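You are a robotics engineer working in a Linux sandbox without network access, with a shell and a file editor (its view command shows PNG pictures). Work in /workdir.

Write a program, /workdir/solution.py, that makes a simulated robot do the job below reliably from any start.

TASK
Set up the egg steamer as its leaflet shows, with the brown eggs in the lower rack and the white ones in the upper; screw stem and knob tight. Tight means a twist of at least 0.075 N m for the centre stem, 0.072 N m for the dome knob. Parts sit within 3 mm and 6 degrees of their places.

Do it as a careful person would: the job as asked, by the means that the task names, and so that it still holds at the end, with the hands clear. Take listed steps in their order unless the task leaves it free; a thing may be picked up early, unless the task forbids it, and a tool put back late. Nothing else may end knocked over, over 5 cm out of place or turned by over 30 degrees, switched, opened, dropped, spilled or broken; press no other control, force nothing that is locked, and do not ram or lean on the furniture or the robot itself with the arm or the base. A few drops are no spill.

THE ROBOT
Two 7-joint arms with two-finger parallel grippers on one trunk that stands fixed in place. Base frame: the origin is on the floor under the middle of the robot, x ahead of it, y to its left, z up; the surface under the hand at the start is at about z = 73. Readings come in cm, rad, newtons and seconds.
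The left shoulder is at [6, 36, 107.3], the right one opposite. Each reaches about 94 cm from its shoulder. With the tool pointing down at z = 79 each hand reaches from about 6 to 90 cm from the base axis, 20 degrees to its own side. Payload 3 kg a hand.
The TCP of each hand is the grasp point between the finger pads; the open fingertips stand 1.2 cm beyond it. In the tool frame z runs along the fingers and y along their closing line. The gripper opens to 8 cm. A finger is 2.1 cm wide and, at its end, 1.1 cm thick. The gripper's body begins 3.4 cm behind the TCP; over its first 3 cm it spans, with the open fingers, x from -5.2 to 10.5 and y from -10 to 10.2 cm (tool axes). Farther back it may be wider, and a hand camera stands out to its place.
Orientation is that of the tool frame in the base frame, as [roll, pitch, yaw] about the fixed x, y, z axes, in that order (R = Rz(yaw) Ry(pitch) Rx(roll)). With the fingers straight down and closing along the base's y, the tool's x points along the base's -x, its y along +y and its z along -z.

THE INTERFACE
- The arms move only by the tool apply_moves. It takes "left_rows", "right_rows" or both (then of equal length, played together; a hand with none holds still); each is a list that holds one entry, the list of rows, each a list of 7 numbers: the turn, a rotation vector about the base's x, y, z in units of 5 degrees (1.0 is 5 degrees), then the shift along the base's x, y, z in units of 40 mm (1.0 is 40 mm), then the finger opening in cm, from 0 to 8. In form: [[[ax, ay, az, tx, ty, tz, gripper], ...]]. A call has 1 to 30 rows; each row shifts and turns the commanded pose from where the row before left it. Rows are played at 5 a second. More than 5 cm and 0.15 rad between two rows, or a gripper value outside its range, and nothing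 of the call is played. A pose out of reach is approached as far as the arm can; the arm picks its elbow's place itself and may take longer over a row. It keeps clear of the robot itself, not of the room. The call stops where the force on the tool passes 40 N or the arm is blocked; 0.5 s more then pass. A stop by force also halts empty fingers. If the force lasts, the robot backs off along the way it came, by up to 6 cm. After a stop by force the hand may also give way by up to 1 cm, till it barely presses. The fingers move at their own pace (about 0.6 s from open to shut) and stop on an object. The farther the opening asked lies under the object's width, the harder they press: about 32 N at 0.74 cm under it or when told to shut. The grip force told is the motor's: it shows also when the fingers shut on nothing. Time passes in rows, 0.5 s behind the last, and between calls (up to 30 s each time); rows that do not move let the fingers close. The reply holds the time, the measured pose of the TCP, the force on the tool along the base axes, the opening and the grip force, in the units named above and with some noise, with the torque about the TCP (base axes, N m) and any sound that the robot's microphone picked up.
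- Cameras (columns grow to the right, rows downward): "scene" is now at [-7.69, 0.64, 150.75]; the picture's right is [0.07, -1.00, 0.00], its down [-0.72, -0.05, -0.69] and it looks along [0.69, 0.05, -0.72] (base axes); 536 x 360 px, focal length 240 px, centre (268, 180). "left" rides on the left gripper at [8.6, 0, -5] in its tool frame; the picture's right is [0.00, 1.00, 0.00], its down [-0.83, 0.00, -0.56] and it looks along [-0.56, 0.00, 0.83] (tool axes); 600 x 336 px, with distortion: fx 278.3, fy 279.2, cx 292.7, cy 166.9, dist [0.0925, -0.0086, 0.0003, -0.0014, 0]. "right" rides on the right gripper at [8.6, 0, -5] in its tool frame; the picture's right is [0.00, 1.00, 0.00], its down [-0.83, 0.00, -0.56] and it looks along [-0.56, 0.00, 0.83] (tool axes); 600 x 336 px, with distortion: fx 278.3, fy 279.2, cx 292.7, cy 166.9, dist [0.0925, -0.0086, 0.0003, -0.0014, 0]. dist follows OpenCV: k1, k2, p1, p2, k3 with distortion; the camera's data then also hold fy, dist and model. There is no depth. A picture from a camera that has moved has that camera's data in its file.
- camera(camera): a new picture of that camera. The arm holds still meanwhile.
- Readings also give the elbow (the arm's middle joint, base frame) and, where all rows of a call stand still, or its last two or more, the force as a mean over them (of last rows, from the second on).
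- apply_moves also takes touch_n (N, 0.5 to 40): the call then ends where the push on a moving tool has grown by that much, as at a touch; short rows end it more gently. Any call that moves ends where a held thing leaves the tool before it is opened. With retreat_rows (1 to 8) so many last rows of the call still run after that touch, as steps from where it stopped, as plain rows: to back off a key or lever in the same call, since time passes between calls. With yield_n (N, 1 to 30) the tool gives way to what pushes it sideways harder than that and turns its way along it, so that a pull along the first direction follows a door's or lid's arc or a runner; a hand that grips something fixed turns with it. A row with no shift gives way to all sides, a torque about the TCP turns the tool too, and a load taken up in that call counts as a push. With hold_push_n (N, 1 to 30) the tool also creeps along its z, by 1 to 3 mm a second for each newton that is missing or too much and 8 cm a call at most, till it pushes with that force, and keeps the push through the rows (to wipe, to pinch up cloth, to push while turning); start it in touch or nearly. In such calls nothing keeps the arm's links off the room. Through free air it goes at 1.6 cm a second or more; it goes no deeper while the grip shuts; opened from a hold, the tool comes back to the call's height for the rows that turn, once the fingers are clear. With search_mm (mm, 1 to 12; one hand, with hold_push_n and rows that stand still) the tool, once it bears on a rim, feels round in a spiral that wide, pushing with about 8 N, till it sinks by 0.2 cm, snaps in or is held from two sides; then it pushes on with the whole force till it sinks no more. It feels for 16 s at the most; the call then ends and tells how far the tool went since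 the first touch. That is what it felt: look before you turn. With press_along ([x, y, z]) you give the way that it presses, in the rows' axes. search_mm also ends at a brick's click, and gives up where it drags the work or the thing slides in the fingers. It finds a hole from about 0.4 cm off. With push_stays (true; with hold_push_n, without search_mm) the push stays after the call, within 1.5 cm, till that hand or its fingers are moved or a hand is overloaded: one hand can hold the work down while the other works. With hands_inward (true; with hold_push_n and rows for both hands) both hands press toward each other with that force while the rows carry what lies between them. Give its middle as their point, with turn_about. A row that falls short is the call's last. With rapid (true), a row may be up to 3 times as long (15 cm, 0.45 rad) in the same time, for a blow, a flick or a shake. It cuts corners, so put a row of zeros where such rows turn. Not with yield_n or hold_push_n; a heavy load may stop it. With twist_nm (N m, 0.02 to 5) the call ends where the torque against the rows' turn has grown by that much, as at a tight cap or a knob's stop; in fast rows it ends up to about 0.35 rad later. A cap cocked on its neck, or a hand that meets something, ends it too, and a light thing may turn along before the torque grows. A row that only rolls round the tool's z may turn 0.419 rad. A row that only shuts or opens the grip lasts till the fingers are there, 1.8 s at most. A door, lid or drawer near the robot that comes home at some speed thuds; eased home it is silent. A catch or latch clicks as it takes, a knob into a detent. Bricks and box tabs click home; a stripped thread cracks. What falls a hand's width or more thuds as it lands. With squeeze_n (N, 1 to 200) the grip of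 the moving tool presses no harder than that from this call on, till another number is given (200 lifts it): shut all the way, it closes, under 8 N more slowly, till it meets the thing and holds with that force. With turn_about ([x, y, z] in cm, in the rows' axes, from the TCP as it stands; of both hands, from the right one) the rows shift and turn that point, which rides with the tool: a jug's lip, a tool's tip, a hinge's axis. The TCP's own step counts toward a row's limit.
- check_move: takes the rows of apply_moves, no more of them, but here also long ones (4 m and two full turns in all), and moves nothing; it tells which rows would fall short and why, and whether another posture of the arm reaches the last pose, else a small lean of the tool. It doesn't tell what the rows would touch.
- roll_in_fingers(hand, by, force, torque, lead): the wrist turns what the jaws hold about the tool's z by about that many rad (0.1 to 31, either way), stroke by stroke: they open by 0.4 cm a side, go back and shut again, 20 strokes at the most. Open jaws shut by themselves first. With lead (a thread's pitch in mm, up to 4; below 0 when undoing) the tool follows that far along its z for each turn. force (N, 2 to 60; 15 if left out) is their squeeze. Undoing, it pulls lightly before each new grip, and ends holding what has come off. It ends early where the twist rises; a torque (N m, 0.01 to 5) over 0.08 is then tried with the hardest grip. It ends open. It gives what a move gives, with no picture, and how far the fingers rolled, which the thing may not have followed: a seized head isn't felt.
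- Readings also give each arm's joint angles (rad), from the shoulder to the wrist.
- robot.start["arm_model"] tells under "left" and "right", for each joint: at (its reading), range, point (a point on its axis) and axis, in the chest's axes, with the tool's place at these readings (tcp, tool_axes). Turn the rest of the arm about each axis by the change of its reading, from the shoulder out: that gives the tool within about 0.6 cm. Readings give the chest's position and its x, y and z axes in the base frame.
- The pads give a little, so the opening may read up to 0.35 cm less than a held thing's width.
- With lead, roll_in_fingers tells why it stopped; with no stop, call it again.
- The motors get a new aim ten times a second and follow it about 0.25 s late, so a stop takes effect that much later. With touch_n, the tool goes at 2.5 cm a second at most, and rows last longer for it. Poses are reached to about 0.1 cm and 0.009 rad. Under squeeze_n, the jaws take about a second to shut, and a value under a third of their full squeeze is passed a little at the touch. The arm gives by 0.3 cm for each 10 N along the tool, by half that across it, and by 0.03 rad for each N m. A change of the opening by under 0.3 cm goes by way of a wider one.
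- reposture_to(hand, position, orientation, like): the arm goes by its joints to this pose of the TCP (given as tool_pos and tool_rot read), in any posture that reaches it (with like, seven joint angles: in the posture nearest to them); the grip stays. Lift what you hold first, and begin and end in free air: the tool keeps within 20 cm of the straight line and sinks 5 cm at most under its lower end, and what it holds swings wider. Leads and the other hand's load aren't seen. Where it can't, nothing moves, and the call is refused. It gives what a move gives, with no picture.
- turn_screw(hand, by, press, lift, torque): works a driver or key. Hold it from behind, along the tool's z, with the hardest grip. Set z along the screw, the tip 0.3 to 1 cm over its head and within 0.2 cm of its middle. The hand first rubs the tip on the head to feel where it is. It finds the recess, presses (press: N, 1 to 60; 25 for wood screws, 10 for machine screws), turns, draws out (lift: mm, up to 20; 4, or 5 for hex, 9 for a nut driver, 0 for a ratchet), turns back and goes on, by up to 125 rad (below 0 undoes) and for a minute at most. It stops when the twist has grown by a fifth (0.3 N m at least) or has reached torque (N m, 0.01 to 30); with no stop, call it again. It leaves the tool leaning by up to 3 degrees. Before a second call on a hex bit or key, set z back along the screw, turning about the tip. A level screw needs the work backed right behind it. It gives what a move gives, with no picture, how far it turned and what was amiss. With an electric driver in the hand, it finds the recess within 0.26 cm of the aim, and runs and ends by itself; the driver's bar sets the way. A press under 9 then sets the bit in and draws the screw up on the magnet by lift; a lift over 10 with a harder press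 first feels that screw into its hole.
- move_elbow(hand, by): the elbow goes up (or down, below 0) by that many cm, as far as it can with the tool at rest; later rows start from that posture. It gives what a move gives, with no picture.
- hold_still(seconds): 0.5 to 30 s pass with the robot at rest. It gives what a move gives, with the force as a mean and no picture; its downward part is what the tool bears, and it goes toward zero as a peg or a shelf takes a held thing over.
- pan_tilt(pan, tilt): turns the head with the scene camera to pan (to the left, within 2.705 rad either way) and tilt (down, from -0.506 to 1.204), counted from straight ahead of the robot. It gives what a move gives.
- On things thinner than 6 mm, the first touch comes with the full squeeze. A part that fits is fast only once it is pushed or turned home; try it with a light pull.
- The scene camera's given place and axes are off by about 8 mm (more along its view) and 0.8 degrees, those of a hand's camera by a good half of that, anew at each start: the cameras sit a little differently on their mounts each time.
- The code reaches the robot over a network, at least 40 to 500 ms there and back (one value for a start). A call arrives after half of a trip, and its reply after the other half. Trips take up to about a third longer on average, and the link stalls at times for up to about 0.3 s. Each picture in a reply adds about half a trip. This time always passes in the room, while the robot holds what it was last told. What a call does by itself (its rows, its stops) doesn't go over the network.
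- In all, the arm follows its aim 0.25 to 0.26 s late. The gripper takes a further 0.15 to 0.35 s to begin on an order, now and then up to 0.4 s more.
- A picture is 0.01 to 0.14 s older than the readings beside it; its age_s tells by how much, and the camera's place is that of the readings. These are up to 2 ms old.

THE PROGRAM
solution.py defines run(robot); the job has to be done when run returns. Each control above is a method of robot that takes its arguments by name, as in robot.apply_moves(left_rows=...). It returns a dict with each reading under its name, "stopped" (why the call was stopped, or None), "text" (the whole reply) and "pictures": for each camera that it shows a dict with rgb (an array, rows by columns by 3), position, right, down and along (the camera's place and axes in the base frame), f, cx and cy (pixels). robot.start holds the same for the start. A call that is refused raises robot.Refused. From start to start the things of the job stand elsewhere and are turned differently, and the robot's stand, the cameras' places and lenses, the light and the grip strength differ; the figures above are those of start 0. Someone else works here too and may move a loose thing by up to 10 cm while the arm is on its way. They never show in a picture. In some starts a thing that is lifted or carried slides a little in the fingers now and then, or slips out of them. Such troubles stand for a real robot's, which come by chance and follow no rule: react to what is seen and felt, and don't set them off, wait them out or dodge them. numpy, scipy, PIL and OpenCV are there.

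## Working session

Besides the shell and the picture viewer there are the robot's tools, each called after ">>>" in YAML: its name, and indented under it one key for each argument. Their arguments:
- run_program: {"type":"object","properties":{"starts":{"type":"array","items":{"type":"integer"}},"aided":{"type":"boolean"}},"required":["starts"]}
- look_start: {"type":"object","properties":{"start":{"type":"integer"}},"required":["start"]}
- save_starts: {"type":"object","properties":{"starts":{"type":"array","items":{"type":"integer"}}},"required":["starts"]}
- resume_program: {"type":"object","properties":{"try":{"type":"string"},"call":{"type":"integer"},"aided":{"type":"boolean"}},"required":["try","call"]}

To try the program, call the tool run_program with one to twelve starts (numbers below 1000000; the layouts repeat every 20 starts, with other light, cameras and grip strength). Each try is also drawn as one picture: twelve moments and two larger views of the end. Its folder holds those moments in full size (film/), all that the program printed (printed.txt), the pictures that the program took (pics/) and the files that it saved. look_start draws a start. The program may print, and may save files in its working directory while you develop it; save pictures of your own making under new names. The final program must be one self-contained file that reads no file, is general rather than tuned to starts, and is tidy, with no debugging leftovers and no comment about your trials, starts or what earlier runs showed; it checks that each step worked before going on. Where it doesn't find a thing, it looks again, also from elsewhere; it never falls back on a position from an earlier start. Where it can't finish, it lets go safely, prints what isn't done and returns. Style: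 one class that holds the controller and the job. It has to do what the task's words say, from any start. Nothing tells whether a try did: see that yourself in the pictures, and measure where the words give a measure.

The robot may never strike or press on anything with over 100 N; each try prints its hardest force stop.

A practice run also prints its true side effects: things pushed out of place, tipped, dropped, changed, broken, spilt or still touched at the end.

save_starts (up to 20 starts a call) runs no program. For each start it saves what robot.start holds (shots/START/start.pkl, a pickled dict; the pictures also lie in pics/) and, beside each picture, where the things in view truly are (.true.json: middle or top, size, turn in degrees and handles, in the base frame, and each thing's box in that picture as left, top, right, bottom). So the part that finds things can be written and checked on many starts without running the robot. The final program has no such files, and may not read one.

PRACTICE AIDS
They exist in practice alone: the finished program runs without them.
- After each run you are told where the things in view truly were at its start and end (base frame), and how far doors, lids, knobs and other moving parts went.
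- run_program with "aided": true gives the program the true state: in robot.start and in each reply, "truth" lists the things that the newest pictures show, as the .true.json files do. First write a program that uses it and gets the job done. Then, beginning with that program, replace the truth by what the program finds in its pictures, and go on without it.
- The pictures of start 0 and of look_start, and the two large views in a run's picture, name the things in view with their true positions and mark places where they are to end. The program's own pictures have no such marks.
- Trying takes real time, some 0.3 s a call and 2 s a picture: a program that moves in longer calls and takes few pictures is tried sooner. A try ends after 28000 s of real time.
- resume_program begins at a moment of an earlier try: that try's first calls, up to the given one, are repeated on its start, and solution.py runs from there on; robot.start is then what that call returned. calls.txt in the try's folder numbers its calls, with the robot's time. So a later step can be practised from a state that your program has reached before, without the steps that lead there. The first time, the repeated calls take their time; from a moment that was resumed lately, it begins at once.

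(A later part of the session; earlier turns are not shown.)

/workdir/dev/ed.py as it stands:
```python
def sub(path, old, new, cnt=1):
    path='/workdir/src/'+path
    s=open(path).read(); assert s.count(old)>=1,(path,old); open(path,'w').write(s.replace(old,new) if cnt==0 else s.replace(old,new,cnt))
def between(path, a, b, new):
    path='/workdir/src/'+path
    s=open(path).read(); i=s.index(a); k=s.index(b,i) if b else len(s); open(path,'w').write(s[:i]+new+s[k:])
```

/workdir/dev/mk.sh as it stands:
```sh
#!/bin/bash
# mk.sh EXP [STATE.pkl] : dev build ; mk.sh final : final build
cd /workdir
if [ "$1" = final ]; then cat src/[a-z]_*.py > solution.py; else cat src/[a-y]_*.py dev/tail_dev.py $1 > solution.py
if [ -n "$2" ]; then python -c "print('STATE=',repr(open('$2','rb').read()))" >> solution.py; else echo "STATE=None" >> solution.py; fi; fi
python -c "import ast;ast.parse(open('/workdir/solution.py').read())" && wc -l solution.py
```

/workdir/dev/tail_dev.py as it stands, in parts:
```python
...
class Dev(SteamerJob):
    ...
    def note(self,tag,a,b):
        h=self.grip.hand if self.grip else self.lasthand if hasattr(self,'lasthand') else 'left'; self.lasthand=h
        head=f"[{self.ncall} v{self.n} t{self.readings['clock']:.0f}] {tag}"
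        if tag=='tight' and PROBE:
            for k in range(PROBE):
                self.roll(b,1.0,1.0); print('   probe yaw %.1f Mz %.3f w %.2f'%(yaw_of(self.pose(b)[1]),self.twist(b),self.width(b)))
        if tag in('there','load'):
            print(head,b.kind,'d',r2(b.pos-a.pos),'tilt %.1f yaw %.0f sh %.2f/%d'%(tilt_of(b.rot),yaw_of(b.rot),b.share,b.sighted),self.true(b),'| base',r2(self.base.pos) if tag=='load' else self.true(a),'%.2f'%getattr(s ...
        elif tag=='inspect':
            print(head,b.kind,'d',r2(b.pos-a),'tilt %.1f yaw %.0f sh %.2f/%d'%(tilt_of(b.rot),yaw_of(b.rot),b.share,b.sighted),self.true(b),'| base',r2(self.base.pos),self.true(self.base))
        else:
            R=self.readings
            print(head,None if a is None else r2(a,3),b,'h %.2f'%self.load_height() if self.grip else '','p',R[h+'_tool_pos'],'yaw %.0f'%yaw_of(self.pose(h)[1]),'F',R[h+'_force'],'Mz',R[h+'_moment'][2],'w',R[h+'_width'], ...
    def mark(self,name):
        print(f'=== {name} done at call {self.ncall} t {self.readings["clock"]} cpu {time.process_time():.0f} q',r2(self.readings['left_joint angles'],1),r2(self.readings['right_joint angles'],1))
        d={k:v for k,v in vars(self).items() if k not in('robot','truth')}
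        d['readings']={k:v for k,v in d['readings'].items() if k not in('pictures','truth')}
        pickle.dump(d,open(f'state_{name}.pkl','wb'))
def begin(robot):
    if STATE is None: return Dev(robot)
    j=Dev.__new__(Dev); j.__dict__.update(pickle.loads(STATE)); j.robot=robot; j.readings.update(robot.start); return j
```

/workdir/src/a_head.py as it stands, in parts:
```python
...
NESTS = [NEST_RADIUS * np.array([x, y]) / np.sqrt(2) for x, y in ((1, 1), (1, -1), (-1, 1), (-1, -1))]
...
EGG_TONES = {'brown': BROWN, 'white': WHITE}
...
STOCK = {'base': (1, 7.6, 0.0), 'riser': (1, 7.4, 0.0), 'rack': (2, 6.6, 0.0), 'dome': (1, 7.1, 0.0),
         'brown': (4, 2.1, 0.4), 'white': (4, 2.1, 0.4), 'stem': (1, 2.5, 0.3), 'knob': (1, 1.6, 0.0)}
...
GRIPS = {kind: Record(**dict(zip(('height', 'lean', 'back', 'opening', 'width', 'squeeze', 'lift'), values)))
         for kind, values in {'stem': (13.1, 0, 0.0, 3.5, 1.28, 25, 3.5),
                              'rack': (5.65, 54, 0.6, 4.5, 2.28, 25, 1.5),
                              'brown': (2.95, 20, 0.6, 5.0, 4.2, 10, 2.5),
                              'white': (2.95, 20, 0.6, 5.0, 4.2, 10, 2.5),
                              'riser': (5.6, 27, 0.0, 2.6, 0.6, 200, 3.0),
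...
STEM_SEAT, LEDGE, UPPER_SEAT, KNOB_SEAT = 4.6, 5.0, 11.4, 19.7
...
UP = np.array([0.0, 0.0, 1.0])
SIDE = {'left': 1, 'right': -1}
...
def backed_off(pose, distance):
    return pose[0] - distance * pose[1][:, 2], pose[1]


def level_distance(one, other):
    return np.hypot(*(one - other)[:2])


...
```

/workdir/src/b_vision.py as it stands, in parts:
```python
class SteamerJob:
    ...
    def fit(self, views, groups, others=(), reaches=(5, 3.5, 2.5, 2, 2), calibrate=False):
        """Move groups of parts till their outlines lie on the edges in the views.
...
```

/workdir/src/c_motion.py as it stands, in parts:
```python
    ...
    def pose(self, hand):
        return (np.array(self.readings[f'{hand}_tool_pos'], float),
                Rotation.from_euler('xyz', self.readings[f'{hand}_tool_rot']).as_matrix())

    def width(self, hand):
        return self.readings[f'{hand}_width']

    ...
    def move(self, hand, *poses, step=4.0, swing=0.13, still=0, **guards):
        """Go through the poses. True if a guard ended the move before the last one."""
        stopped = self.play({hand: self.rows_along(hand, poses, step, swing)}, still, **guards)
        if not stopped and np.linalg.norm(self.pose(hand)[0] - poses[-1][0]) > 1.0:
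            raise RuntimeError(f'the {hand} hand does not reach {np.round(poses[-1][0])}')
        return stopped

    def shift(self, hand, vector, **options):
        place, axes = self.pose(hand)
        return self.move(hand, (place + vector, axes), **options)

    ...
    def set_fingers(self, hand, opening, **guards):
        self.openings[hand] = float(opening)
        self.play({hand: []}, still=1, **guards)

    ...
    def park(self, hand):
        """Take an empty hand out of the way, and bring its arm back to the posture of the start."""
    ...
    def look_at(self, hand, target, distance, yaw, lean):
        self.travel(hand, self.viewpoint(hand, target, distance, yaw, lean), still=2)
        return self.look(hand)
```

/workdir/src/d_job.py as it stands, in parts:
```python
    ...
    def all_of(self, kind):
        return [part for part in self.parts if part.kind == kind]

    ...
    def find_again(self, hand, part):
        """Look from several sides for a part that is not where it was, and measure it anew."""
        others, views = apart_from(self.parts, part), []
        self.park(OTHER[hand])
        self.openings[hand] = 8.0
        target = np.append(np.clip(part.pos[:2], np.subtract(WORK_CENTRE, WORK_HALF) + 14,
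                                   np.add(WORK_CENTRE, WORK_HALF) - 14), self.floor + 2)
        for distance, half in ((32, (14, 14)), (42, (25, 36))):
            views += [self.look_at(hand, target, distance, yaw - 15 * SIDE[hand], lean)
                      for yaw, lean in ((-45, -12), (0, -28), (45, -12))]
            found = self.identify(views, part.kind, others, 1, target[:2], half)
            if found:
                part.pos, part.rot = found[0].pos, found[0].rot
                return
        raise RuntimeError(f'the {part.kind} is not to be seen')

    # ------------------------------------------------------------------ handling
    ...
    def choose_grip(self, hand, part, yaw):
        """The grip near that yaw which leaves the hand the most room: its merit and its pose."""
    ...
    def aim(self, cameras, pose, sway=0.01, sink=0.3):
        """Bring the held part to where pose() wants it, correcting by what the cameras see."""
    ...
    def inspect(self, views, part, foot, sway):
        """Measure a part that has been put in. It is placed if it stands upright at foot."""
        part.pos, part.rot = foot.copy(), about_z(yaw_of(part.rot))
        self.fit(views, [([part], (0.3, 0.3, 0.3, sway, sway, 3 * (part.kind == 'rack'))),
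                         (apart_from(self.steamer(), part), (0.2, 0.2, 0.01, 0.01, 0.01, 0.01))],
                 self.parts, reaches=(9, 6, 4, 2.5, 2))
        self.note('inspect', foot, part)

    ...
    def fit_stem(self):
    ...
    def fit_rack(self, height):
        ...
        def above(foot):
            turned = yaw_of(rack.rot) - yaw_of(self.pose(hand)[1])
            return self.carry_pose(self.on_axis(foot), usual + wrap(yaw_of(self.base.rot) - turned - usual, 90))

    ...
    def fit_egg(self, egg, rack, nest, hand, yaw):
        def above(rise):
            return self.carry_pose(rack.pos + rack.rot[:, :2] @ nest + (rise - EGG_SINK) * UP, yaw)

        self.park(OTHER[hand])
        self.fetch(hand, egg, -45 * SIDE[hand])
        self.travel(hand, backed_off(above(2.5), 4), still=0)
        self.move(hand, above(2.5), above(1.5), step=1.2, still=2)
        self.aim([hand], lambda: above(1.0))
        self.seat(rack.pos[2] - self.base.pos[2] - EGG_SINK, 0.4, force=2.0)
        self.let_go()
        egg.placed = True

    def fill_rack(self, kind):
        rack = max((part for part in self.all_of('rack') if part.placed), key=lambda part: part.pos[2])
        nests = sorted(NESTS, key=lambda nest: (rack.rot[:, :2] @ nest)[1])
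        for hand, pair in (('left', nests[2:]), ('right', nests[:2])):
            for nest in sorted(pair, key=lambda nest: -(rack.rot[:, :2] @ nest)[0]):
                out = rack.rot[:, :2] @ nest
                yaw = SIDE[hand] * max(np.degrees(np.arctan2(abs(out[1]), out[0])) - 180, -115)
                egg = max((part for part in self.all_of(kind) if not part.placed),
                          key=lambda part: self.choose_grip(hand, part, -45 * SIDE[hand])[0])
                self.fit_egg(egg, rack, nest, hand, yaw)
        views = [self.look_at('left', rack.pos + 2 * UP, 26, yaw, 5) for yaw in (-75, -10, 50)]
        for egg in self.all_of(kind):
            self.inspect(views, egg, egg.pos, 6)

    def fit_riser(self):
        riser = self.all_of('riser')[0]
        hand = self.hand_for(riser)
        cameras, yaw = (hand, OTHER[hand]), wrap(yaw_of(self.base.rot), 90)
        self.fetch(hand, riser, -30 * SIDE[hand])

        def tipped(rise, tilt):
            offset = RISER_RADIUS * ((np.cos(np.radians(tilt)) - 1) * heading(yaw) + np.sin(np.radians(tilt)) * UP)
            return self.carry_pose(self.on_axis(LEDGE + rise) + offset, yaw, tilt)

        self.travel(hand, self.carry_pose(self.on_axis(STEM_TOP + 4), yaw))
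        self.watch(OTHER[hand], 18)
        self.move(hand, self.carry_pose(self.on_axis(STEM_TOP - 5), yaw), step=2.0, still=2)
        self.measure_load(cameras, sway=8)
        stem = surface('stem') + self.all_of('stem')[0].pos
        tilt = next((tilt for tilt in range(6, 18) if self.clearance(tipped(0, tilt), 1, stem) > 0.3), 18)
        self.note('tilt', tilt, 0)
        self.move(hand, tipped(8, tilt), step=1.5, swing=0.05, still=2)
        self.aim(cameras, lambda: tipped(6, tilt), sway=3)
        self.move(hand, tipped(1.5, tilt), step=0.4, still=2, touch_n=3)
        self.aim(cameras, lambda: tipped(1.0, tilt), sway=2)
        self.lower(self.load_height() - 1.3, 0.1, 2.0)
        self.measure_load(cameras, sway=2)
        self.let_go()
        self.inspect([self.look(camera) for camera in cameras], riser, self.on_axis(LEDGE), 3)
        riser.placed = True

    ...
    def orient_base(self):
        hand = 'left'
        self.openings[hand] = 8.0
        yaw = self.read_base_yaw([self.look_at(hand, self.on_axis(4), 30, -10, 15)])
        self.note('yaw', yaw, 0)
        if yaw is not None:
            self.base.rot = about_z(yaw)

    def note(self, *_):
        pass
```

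```bash
cd /workdir
python - <<'E'
import sys; sys.path.insert(0,'dev')
from ed import *
between('d_job.py',"    def fill_rack(self","    def fit_riser(",'''    def fill_rack(self, kind):
        rack = max((part for part in self.all_of('rack') if part.placed), key=lambda part: part.pos[2])
        nests = sorted(NESTS, key=lambda nest: (rack.rot[:, :2] @ nest)[1])
        for hand, pair in (('left', nests[2:]), ('right', nests[:2])):
            for nest in sorted(pair, key=lambda nest: -(rack.rot[:, :2] @ nest)[0]):
                out = rack.rot[:, :2] @ nest
                if any(egg.placed and level_distance(egg.pos, rack.pos + out) < 2 for egg in self.all_of(kind)):
                    continue
                yaw = SIDE[hand] * max(np.degrees(np.arctan2(abs(out[1]), out[0])) - 180, -115)
                egg = self.grip.part if self.grip else max(
                    (part for part in self.all_of(kind) if not part.placed),
                    key=lambda part: self.choose_grip(hand, part, -45 * SIDE[hand])[0])
                self.fit_egg(egg, rack, nest, hand, yaw)
        self.park('left')
        views = [self.look_at('right', rack.pos + 2 * UP, 26, yaw, 5) for yaw in (75, 10, -50)]
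        for egg in self.all_of(kind):
            self.inspect(views, egg, egg.pos, 6)

''')
sub('d_job.py',"    def note(self",'''    def recover(self):
        """Get clear after a setback. A part that has left the fingers has to be found again."""
        grip = self.grip
        if grip and self.width(grip.hand) < grip.width - 0.4:
            self.grip = None
            self.shift(grip.hand, 2 * UP, step=1.0)
            self.set_fingers(grip.hand, GRIPS[grip.part.kind].opening)
            self.move(grip.hand, backed_off(self.pose(grip.hand), 5), step=1.5)
            grip.part.pos[2] = self.floor + STOCK[grip.part.kind][2]
            self.find_again(grip.hand, grip.part)
            self.note('found', grip.part.pos, grip.part)
        else:
            raise

    def note(self''')
sub('d_job.py',"""                part.pos, part.rot = found[0].pos, found[0].rot
""","""                part.pos, part.rot = found[0].pos, found[0].rot
                sway = 10 * (part.kind in EGG_TONES) + 0.01
                self.fit(views, [([part], (0.3, 0.3, 0.1, sway, sway, 3 * (part.kind == 'rack')))], others)
""")
sub('d_job.py',"        self.aim([hand], lambda: above(1.0))","        self.aim([hand], lambda: above(1.0))")
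E
cat > dev/f1.py <<'E'
def run(robot):
    j=begin(robot)
    steps=[('survey',j.survey),('stem',lambda:(j.fit_stem(),j.orient_base())),('rack1',lambda:j.fit_rack(LEDGE)),('brown',lambda:j.fill_rack('brown')),
           ('riser',j.fit_riser),('rack2',lambda:j.fit_rack(UPPER_SEAT)),('white',lambda:j.fill_rack('white')),('dome',j.fit_dome),('knob',j.fit_knob)]
    for k,(name,step) in enumerate(steps):
        if k<getattr(j,'next',0): continue
        for attempt in range(3):
            try:
                step(); break
            except RuntimeError as e:
                print('SETBACK',e); j.mark('setback'); j.recover()
        j.next=k+1; j.mark(name)
E
sed -i "s/elif tag=='inspect':/elif tag in('inspect','found'):/" dev/tail_dev.py
dev/mk.sh dev/f1.py
```

```text
1241 solution.py
```

>>> run_program:
  starts: [0,5,1,2]
  aided: true

```text
start 0: the program ran to its end; ended at 989 s after 530 calls; force stops 0; side effects: none; picture: runs/027_start0/film.png
truly, at the start (base frame, cm): steamer base middle [69.0, 4.5, 77.0], turned -90.0 degrees; egg rack middle [72.4, -28.3, 77.4], turned -90.0 degrees; brown egg middle [53.5, -8.9, 77.4], turned -90.0 degrees; brown egg middle [60.5, -8.9, 77.4], turned -90.0 degrees; brown egg middle [67.5, -8.9, 77.4], turned -90.0 degrees; brown egg middle [74.5, -8.9, 77.4], turned -90.0 degrees; egg rack middle [55.6, -28.3, 77.4], turned -90.0 degrees; white egg middle [53.5, -15.7, 77.4], turned -90.0 degrees; white egg middle [60.5, -15.7, 77.4], turned -90.0 degrees; white egg middle [67.5, -15.7, 77.4], turned -90.0 degrees; white egg middle [74.5, -15.7, 77.4], turned -90.0 degrees; riser ring middle [72.6, 36.0, 77.7], turned -90.0 degrees; steamer dome middle [55.4, 36.0, 78.3], turned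 -90.0 degrees; centre stem middle [70.0, 19.5, 82.5], turned -90.0 degrees; dome knob middle [59.0, 19.5, 75.2], turned -90.0 degrees; pulp egg holder middle [64.0, -12.3, 75.1], turned -90.0 degrees
truly, at the end (base frame, cm): steamer base middle [69.1, 4.5, 77.0], turned -93.0 degrees; egg rack middle [69.1, 4.5, 88.8], turned -93.0 degrees; brown egg middle [72.3, 7.3, 80.9], turned -162.0 degrees; brown egg middle [66.3, 7.7, 80.9], turned -102.0 degrees; brown egg middle [71.9, 1.4, 80.9], turned -53.0 degrees; brown egg middle [66.0, 1.7, 80.9], turned -120.0 degrees; egg rack middle [69.1, 4.5, 82.4], turned -93.0 degrees; white egg middle [72.3, 7.3, 87.3], turned -158.0 degrees; white egg middle [66.3, 7.7, 87.3], turned -91.0 degrees; white egg middle [72.0, 1.4, 87.3], turned -19.0 degrees; white egg middle [66.0, 1.7, 87.3], turned -93.0 degrees; riser ring middle [69.1, 4.5, 82.7], turned -64.0 degrees; steamer dome middle [69.0, 4.5, 89.7], turned -91.0 degrees; dome knob middle [69.1, 4.5, 94.9], turned -121.0 degrees; slate grey board middle [64.0, 4.5, 73.6], turned -90.0 degrees; stem holder middle [70.0, 19.5, 75.6], turned -90.0 degrees
 p [69.03, 4.51, 96.14] yaw 26 F [0.6, -0.7, 0.5] Mz 0.02 w 3.12 6.6
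[455 v87 t848] stroke 244.899 False  p [69.17, 4.47, 96.1] yaw -220 F [3.9, 0.3, 0.2] Mz 0.02 w 3.12 6.9
[460 v87 t857] grip 1.0 0  p [69.0, 4.48, 96.03] yaw 21 F [0.2, 0.1, -0.3] Mz -0.04 w 3.16 4.1
[461 v87 t861] stroke 240.488 False  p [68.99, 4.61, 96.01] yaw -219 F [-1.6, 2.9, 0.1] Mz 0.0 w 3.12 5.3
[467 v87 t872] grip 2.0 0  p [69.03, 4.51, 95.96] yaw 21 F [0.2, 0.4, 0.0] Mz -0.01 w 3.11 6.5
[468 v87 t875] stroke 241.691 False  p [69.12, 4.49, 95.93] yaw -221 F [3.3, -0.1, 0.2] Mz 0.01 w 3.11 6.3
[474 v87 t887] grip 3.0 0  p [69.1, 4.5, 95.93] yaw 20 F [-1.4, 2.6, 0.3] Mz 0.03 w 3.19 6.5
[475 v87 t891] stroke 239.628 False  p [69.14, 4.52, 95.86] yaw -220 F [-0.2, 0.0, 0.1] Mz 0.01 w 3.19 6.6
[481 v87 t901] grip 4.0 0  p [69.01, 4.5, 95.83] yaw 20 F [-0.3, 0.9, -0.4] Mz 0.02 w 3.08 6.9
[482 v87 t905] stroke 240.316 False  p [69.09, 4.52, 95.8] yaw -221 F [0.5, 2.3, 0.2] Mz -0.01 w 3.03 5.1
[488 v87 t915] grip 5.0 0  p [69.1, 4.53, 95.8] yaw 21 F [0.9, -0.1, -0.1] Mz 0.03 w 3.15 6.9
[489 v87 t919] stroke 240.602 False  p [69.1, 4.55, 95.75] yaw -220 F [0.5, -0.9, 0.9] Mz -0.01 w 3.15 6.5
[495 v87 t930] grip 6.0 0  p [69.04, 4.49, 95.74] yaw 21 F [0.0, -0.2, -0.1] Mz -0.02 w 3.16 6.9
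[496 v87 t933] stroke 240.602 False  p [69.1, 4.49, 95.69] yaw -221 F [3.9, 0.0, -0.3] Mz 0.01 w 3.16 6.4
[502 v87 t943] grip 7.0 0  p [69.06, 4.51, 95.69] yaw 20 F [-0.5, 0.5, 1.2] Mz 0.01 w 3.04 6.1
[503 v87 t946] stroke 239.628 False  p [69.04, 4.54, 95.65] yaw -221 F [3.2, -0.6, 0.2] Mz -0.02 w 3.03 5.5
[508 v87 t955] grip 8.0 0  p [69.06, 4.49, 95.64] yaw 21 F [-0.6, 0.2, -0.2] Mz 0.02 w 3.13 6.9
[509 v87 t956] stroke 240.602 True  p [69.06, 4.59, 95.61] yaw -33 F [-0.6, 0.7, 0.6] Mz 0.0 w 3.12 6.2
[516 v87 t971] home 0.0 False  p [68.98, 4.56, 95.55] yaw -13 F [0.3, 4.1, -0.2] Mz 0.01 w 3.02 9.2
[524 v87 t982] twist 0.002 0  p [69.09, 4.49, 95.63] yaw 47 F [0.2, 0.0, 1.0] Mz 0.01 w 3.14 9.8
[525 v87 t984] slow 0.0 True  p [69.09, 4.49, 95.63] yaw 47 F [0.3, 0.7, 1.2] Mz -0.02 w 3.14 9.7
[525 v87 t984] tight 0.0 left  p [69.09, 4.49, 95.63] yaw 47 F [0.3, 0.7, 1.2] Mz -0.02 w 3.14 9.7
[530 v89 t988] inspect knob d [0.18, 0.03, -0.17] tilt 0.0 yaw 0 sh 1.00/97 err[0.1, 0.0, -0.0] T(tilt 0 yaw -31 foot 93.9) | base [69.03, 4.48, 74.35] err[-0.1, -0.0, 0.2] T(tilt 0 yaw -3 foot 74.2)
=== knob done at call 530 t 988.4 cpu 105 q [0.5, 0.5, -0.0, 1.4, 0.0, 1.2, -0.1] [1.2, -0.0, -0.8, 2.1, 0.4, 0.8, -1.0]

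start 5: the program crashed; ended at 695 s after 395 calls; force stops 0; side effects: none; picture: runs/027_start5/film.png
truly, at the start (base frame, cm): steamer base middle [69.0, 4.5, 77.0], turned -90.0 degrees; egg rack middle [72.4, -28.3, 77.4], turned -90.0 degrees; brown egg middle [53.5, -8.9, 77.4], turned -90.0 degrees; brown egg middle [60.5, -8.9, 77.4], turned -90.0 degrees; brown egg middle [67.5, -8.9, 77.4], turned -90.0 degrees; brown egg middle [74.5, -8.9, 77.4], turned -90.0 degrees; egg rack middle [55.6, -28.3, 77.4], turned -90.0 degrees; white egg middle [53.5, -15.7, 77.4], turned -90.0 degrees; white egg middle [60.5, -15.7, 77.4], turned -90.0 degrees; white egg middle [67.5, -15.7, 77.4], turned -90.0 degrees; white egg middle [74.5, -15.7, 77.4], turned -90.0 degrees; riser ring middle [72.6, 36.0, 77.7], turned -90.0 degrees; steamer dome middle [55.4, 36.0, 78.3], turned -90.0 degrees; centre stem middle [70.0, 19.5, 82.5], turned -90.0 degrees; dome knob middle [59.0, 19.5, 75.2], turned -90.0 degrees; pulp egg holder middle [64.0, -12.3, 75.1], turned -90.0 degrees
truly, at the end (base frame, cm): steamer base middle [69.0, 4.5, 77.0], turned -90.0 degrees; egg rack middle [69.0, 4.6, 88.8], turned -89.0 degrees; brown egg middle [66.0, 7.6, 80.9], turned -91.0 degrees; brown egg middle [65.9, 1.6, 80.9], turned -116.0 degrees; egg rack middle [69.0, 4.5, 82.4], turned -91.0 degrees; white egg middle [72.0, 7.7, 87.3], turned -159.0 degrees; white egg middle [66.0, 7.5, 87.3], turned -89.0 degrees; white egg middle [72.1, 1.7, 87.3], turned -15.0 degrees; white egg middle [66.1, 1.5, 87.3], turned -90.0 degrees; riser ring middle [69.0, 4.6, 82.7], turned -64.0 degrees; steamer dome middle [55.3, 36.1, 78.3], turned -90.0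 degrees; dome knob middle [59.0, 19.5, 75.2], turned -90.0 degrees; stem holder middle [70.0, 19.6, 75.6], turned -90.0 degrees; mill top nut middle [75.0, -51.3, 73.8], turned -90.0 degrees; slate grey board middle [64.0, 4.5, 73.6], turned -90.0 degrees; pepper mill head middle [79.5, -45.2, 74.7], turned -90.0 degrees
, -0.5, 1.2, 0.3, 1.3, 1.4]
[388 v77 t684] there dome d [0.02, 0.06, -0.01] tilt 0.0 yaw -0 sh 1.00/57 err[0.0, 0.0, 0.1] T(tilt 0 yaw 0 foot 74.2) | base err[-0.0, -0.0, 0.1] T(tilt 0 yaw 0 foot 74.2) 
[393 v77 t692] took 0.0 dome  p [55.43, 35.99, 82.62] yaw -30 F [-0.8, -0.6, 0.8] Mz -0.02 w 2.76 20.4
SETBACK the dome has left the fingers
=== setback done at call 394 t 693.6 cpu 95 q [0.5, 0.3, -0.5, 2.4, 0.3, 0.5, -0.8] [0.6, -0.1, -0.8, 2.3, -0.1, 0.9, -0.2]
   ! 395 apply_moves ['stopped in row 2 (left hand): the held thing left the tool; the commanded pose is now the measured one']
Traceback (most recent call last):
  File "solution.py", line 1237, in run
    step(); break
    ~~~~^^
  File "solution.py", line 1131, in fit_dome
    self.fetch(hand, dome, yaw)
    ~~~~~~~~~~^^^^^^^^^^^^^^^^^
  File "solution.py", line 861, in fetch
    self.shift(hand, style.lift * UP, step=1.0)
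    ~~~~~~~~~~^^^^^^^^^^^^^^^^^^^^^^^^^^^^^^^^^
  File "solution.py", line 650, in shift
    return self.move(hand, (place + vector, axes), **options)
           ~~~~~~~~~^^^^^^^^^^^^^^^^^^^^^^^^^^^^^^^^^^^^^^^^^
  File "solution.py", line 643, in move
    stopped = self.play({hand: self.rows_along(hand, poses, step, swing)}, still, **guards)
  File "solution.py", line 632, in play
    raise RuntimeError(f'the {self.grip.part.kind} has left the fingers')
RuntimeError: the dome has left the fingers

During handling of the above exception, another exception occurred:

Traceback (most recent call last):
  File "solution.py", line 1239, in run
    print('SETBACK',e); j.mark('setback'); j.recover()
                                           ~~~~~~~~~^^
  File "solution.py", line 1170, in recover
    self.shift(grip.hand, 2 * UP, step=1.0)
    ~~~~~~~~~~^^^^^^^^^^^^^^^^^^^^^^^^^^^^^
  File "solution.py", line 650, in shift
    return self.move(hand, (place + vector, axes), **options)
           ~~~~~~~~~^^^^^^^^^^^^^^^^^^^^^^^^^^^^^^^^^^^^^^^^^
  File "solution.py", line 643, in move
    stopped = self.play({hand: self.rows_along(hand, poses, step, swing)}, still, **guards)
  File "solution.py", line 636, in play
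    raise RuntimeError(reply['stopped'])
RuntimeError: stopped in row 2 (left hand): the held thing left the tool; the commanded pose is now the measured one

start 1: the program ran to its end; ended at 1018 s after 511 calls; force stops 0; side effects: none; picture: runs/027_start1/film.png
truly, at the start (base frame, cm): steamer base middle [69.0, 4.5, 77.0], turned -90.0 degrees; egg rack middle [72.4, -28.3, 77.4], turned -90.0 degrees; brown egg middle [53.5, -8.9, 77.4], turned -90.0 degrees; brown egg middle [60.5, -8.9, 77.4], turned -90.0 degrees; brown egg middle [67.5, -8.9, 77.4], turned -90.0 degrees; brown egg middle [74.5, -8.9, 77.4], turned -90.0 degrees; egg rack middle [55.6, -28.3, 77.4], turned -90.0 degrees; white egg middle [53.5, -15.7, 77.4], turned -90.0 degrees; white egg middle [60.5, -15.7, 77.4], turned -90.0 degrees; white egg middle [67.5, -15.7, 77.4], turned -90.0 degrees; white egg middle [74.5, -15.7, 77.4], turned -90.0 degrees; riser ring middle [72.6, 36.0, 77.7], turned -90.0 degrees; steamer dome middle [55.4, 36.0, 78.3], turned -90.0 degrees; centre stem middle [70.0, 19.5, 82.5], turned -90.0 degrees; dome knob middle [59.0, 19.5, 75.2], turned -90.0 degrees; pulp egg holder middle [64.0, -12.3, 75.1], turned -90.0 degrees
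truly, at the end (base frame, cm): steamer base middle [69.1, 4.6, 77.0], turned -90.0 degrees; egg rack middle [69.0, 4.7, 88.8], turned -89.0 degrees; brown egg middle [72.0, 7.7, 80.9], turned -159.0 degrees; brown egg middle [66.0, 7.6, 80.9], turned -89.0 degrees; brown egg middle [72.1, 1.7, 80.9], turned -56.0 degrees; brown egg middle [66.1, 1.6, 80.9], turned -115.0 degrees; egg rack middle [69.0, 4.7, 82.4], turned -89.0 degrees; white egg middle [72.0, 7.7, 87.3], turned -159.0 degrees; white egg middle [66.0, 7.6, 87.3], turned -88.0 degrees; white egg middle [72.1, 1.7, 87.3], turned -20.0 degrees; white egg middle [66.1, 1.6, 87.3], turned -90.0 degrees; riser ring middle [69.1, 4.6, 82.7], turned -63.0 degrees; steamer dome middle [69.1, 4.5, 89.7], turned -90.0 degrees; dome knob middle [69.1, 4.6, 94.9], turned -63.0 degrees; slate grey board middle [64.0, 4.5, 73.6], turned -90.0 degrees; stem holder middle [70.0, 19.6, 75.6], turned -90.0 degrees
] yaw -216 F [2.5, -2.8, -3.3] Mz -0.03 w 3.03 4.8
[438 v88 t871] pull 20.341 0 h 20.37 p [69.07, 4.61, 96.24] yaw -215 F [0.5, -0.8, 0.3] Mz -0.01 w 3.03 4.7
[444 v88 t882] grip 0.0 0  p [69.14, 4.65, 96.09] yaw 25 F [0.6, -0.9, 0.9] Mz -0.02 w 3.17 5.3
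[445 v88 t886] stroke 245.129 False  p [69.05, 4.62, 96.07] yaw -220 F [-1.2, 2.7, -0.2] Mz 0.02 w 3.17 5.2
[451 v88 t897] grip 1.0 0  p [69.21, 4.67, 96.04] yaw 21 F [-0.4, 0.7, 0.3] Mz 0.01 w 3.15 6.9
[452 v88 t901] stroke 241.29 False  p [69.13, 4.68, 96.01] yaw -221 F [-4.1, -0.1, -1.3] Mz 0.0 w 3.15 7.3
[458 v88 t911] grip 2.0 0  p [69.09, 4.59, 96.08] yaw 20 F [-0.4, 1.0, 0.4] Mz -0.02 w 3.04 4.5
[459 v88 t915] stroke 240.316 False  p [69.13, 4.59, 96.04] yaw -221 F [-4.5, -0.3, 0.9] Mz -0.03 w 3.03 4.3
[465 v88 t925] grip 3.0 0  p [69.11, 4.65, 95.98] yaw 20 F [0.9, -0.6, 0.9] Mz 0.01 w 3.18 5.3
[466 v88 t929] stroke 240.602 False  p [69.09, 4.62, 95.89] yaw -221 F [-4.1, 1.5, 2.6] Mz 0.02 w 3.18 5.3
[472 v88 t939] grip 4.0 0  p [69.13, 4.66, 95.93] yaw 20 F [0.8, -1.1, -0.5] Mz 0.01 w 3.18 5.3
[473 v88 t943] stroke 240.889 False  p [69.11, 4.61, 95.92] yaw -221 F [1.1, -3.2, 0.1] Mz 0.0 w 3.03 5.7
[479 v88 t953] grip 5.0 0  p [69.11, 4.64, 95.94] yaw 20 F [0.5, -0.5, 0.6] Mz 0.0 w 3.14 4.7
[480 v88 t957] stroke 240.717 False  p [69.05, 4.64, 95.87] yaw -221 F [1.0, -3.5, -1.4] Mz 0.03 w 3.16 4.3
[486 v88 t967] grip 6.0 0  p [69.11, 4.67, 95.75] yaw 20 F [0.4, -0.9, -0.1] Mz -0.02 w 3.18 5.7
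[487 v88 t971] stroke 240.087 False  p [69.06, 4.66, 95.7] yaw -220 F [0.1, 0.6, 0.3] Mz 0.02 w 3.18 5.7
[493 v88 t981] grip 7.0 0  p [69.05, 4.62, 95.7] yaw 20 F [1.4, -1.3, -0.3] Mz -0.03 w 3.06 5.1
[494 v88 t985] stroke 241.175 True  p [69.08, 4.61, 95.7] yaw -211 F [-1.1, -0.5, -0.2] Mz -0.06 w 3.05 4.4
[498 v88 t998] home 0.0 False  p [69.1, 4.6, 95.67] yaw -11 F [-0.5, 1.6, 0.9] Mz 0.1 w 3.16 10.8
[505 v88 t1009] twist -0.01 0  p [69.06, 4.58, 95.67] yaw 49 F [0.0, 0.2, 0.7] Mz 0.0 w 3.05 9.7
[506 v88 t1011] slow 0.0 True  p [69.09, 4.62, 95.67] yaw 45 F [-0.2, -0.5, 0.2] Mz -0.09 w 3.0 12.1
[506 v88 t1011] tight 0.0 left  p [69.09, 4.62, 95.67] yaw 45 F [-0.2, -0.5, 0.2] Mz -0.09 w 3.0 12.1
[511 v90 t1017] inspect knob d [0.02, 0.01, -0.09] tilt 0.0 yaw 0 sh 1.00/96 err[0.0, 0.1, -0.0] T(tilt 0 yaw 27 foot 93.9) | base [69.05, 4.63, 74.28] err[-0.0, 0.0, 0.1] T(tilt 0 yaw 0 foot 74.2)
=== knob done at call 511 t 1016.6 cpu 106 q [0.5, 0.5, 0.0, 1.5, -0.0, 1.2, -0.1] [1.0, -0.0, -0.7, 2.1, 0.4, 0.8, -1.0]

start 2: the program ran to its end; ended at 910 s after 535 calls; force stops 0; side effects: none; picture: runs/027_start2/film.png
truly, at the start (base frame, cm): steamer base middle [69.0, 4.5, 77.0], turned -90.0 degrees; egg rack middle [72.4, -28.3, 77.4], turned -90.0 degrees; brown egg middle [53.5, -8.9, 77.4], turned -90.0 degrees; brown egg middle [60.5, -8.9, 77.4], turned -90.0 degrees; brown egg middle [67.5, -8.9, 77.4], turned -90.0 degrees; brown egg middle [74.5, -8.9, 77.4], turned -90.0 degrees; egg rack middle [55.6, -28.3, 77.4], turned -90.0 degrees; white egg middle [53.5, -15.7, 77.4], turned -90.0 degrees; white egg middle [60.5, -15.7, 77.4], turned -90.0 degrees; white egg middle [67.5, -15.7, 77.4], turned -90.0 degrees; white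 egg middle [74.5, -15.7, 77.4], turned -90.0 degrees; riser ring middle [72.6, 36.0, 77.7], turned -90.0 degrees; steamer dome middle [55.4, 36.0, 78.3], turned -90.0 degrees; centre stem middle [70.0, 19.5, 82.5], turned -90.0 degrees; dome knob middle [59.0, 19.5, 75.2], turned -90.0 degrees; pulp egg holder middle [64.0, -12.3, 75.1], turned -90.0 degrees
truly, at the end (base frame, cm): steamer base middle [69.1, 4.3, 77.0], turned -94.0 degrees; egg rack middle [69.1, 4.3, 88.8], turned -95.0 degrees; brown egg middle [72.3, 7.0, 80.9], turned -157.0 degrees; brown egg middle [66.4, 7.5, 80.9], turned -86.0 degrees; brown egg middle [71.8, 1.0, 80.9], turned -55.0 degrees; brown egg middle [65.9, 1.5, 80.9], turned -127.0 degrees; egg rack middle [69.1, 4.3, 82.4], turned -95.0 degrees; white egg middle [72.4, 6.9, 87.3], turned -156.0 degrees; white egg middle [66.4, 7.5, 87.3], turned -98.0 degrees; white egg middle [71.8, 1.0, 87.3], turned -15.0 degrees; white egg middle [65.8, 1.6, 87.3], turned -100.0 degrees; riser ring middle [69.2, 4.2, 82.7], turned -65.0 degrees; steamer dome middle [69.2, 4.2, 89.7], turned -91.0 degrees; dome knob middle [69.1, 4.3, 94.9], turned -16.0 degrees; slate grey board middle [64.0, 4.5, 73.6], turned -90.0 degrees; stem holder middle [70.0, 19.5, 75.6], turned -90.0 degrees
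 4.24, 96.06] yaw -215 F [-0.5, 0.4, -3.4] Mz -0.01 w 3.15 7.0
[461 v88 t782] pull 20.211 0 h 20.21 p [69.1, 4.24, 96.06] yaw -214 F [0.2, 0.7, -1.1] Mz -0.02 w 3.15 7.3
[466 v88 t790] grip 0.0 0  p [69.15, 4.29, 96.06] yaw 25 F [-1.1, 1.9, 0.5] Mz 0.02 w 3.17 4.5
[467 v88 t794] stroke 244.212 False  p [69.14, 4.24, 96.04] yaw -219 F [0.3, -0.3, 0.2] Mz -0.01 w 3.09 7.3
[473 v88 t804] grip 1.0 0  p [69.09, 4.31, 95.99] yaw 22 F [-0.5, 0.0, 0.7] Mz 0.03 w 3.1 8.1
[474 v88 t807] stroke 240.717 False  p [69.12, 4.3, 95.96] yaw -220 F [-3.6, 1.4, 1.3] Mz 0.04 w 3.1 7.4
[480 v88 t816] grip 2.0 0  p [69.22, 4.33, 95.99] yaw 21 F [0.6, 0.4, 0.2] Mz 0.04 w 3.17 7.8
[481 v88 t819] stroke 240.602 False  p [69.09, 4.34, 95.96] yaw -219 F [-3.8, 1.7, 0.1] Mz 0.01 w 3.17 8.5
[486 v88 t828] grip 3.0 0  p [69.15, 4.28, 95.87] yaw 21 F [-2.1, 2.6, 0.2] Mz -0.02 w 3.14 7.8
[487 v88 t832] stroke 241.691 False  p [69.05, 4.3, 95.81] yaw -221 F [-3.3, 2.6, -0.5] Mz -0.01 w 3.14 7.8
[493 v88 t840] grip 4.0 0  p [69.13, 4.28, 95.81] yaw 20 F [-0.4, 1.8, 0.2] Mz 0.02 w 3.07 5.6
[494 v88 t843] stroke 239.628 False  p [69.14, 4.26, 95.75] yaw -220 F [-3.8, 3.0, 0.2] Mz -0.02 w 3.02 4.9
[500 v88 t853] grip 5.0 0  p [69.19, 4.29, 95.68] yaw 21 F [0.8, 1.0, -0.4] Mz 0.02 w 3.14 7.3
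[501 v88 t856] stroke 241.404 False  p [69.08, 4.33, 95.61] yaw -221 F [-3.7, 1.8, 0.7] Mz 0.0 w 3.14 7.3
[507 v88 t865] grip 6.0 0  p [69.19, 4.3, 95.66] yaw 20 F [-0.8, 1.8, 0.1] Mz 0.0 w 3.16 8.2
[508 v88 t868] stroke 239.972 False  p [69.16, 4.32, 95.62] yaw -220 F [-3.8, 1.3, 0.0] Mz -0.01 w 3.16 8.4
[514 v88 t879] grip 7.0 0  p [69.15, 4.27, 95.62] yaw 21 F [-0.9, 3.4, 0.6] Mz 0.01 w 3.06 7.5
[515 v88 t882] stroke 241.29 True  p [69.07, 4.26, 95.59] yaw -155 F [-1.7, 2.5, 1.2] Mz 0.03 w 3.05 7.2
[519 v88 t893] home 0.0 False  p [69.13, 4.26, 95.56] yaw -15 F [0.5, -0.6, -0.1] Mz 0.07 w 3.02 10.9
[529 v88 t905] twist 0.025 0  p [69.1, 4.25, 95.53] yaw 45 F [-1.7, 2.7, 0.1] Mz -0.01 w 3.13 11.3
[530 v88 t906] slow 0.0 True  p [69.1, 4.25, 95.53] yaw 45 F [-1.0, 0.8, 0.7] Mz 0.03 w 3.13 11.0
[530 v88 t906] tight 0.0 left  p [69.1, 4.25, 95.53] yaw 45 F [-1.0, 0.8, 0.7] Mz 0.03 w 3.13 11.0
[535 v90 t910] inspect knob d [0.07, 0.02, -0.17] tilt 0.0 yaw 0 sh 0.86/101 err[0.1, -0.1, -0.1] T(tilt 0 yaw 74 foot 93.9) | base [69.26, 4.18, 74.3] err[0.2, -0.1, 0.1] T(tilt 0 yaw -4 foot 74.2)
=== knob done at call 535 t 909.8 cpu 107 q [0.5, 0.5, -0.0, 1.4, 0.0, 1.2, -0.1] [1.1, -0.0, -0.8, 2.1, 0.4, 0.8, -1.1]
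```

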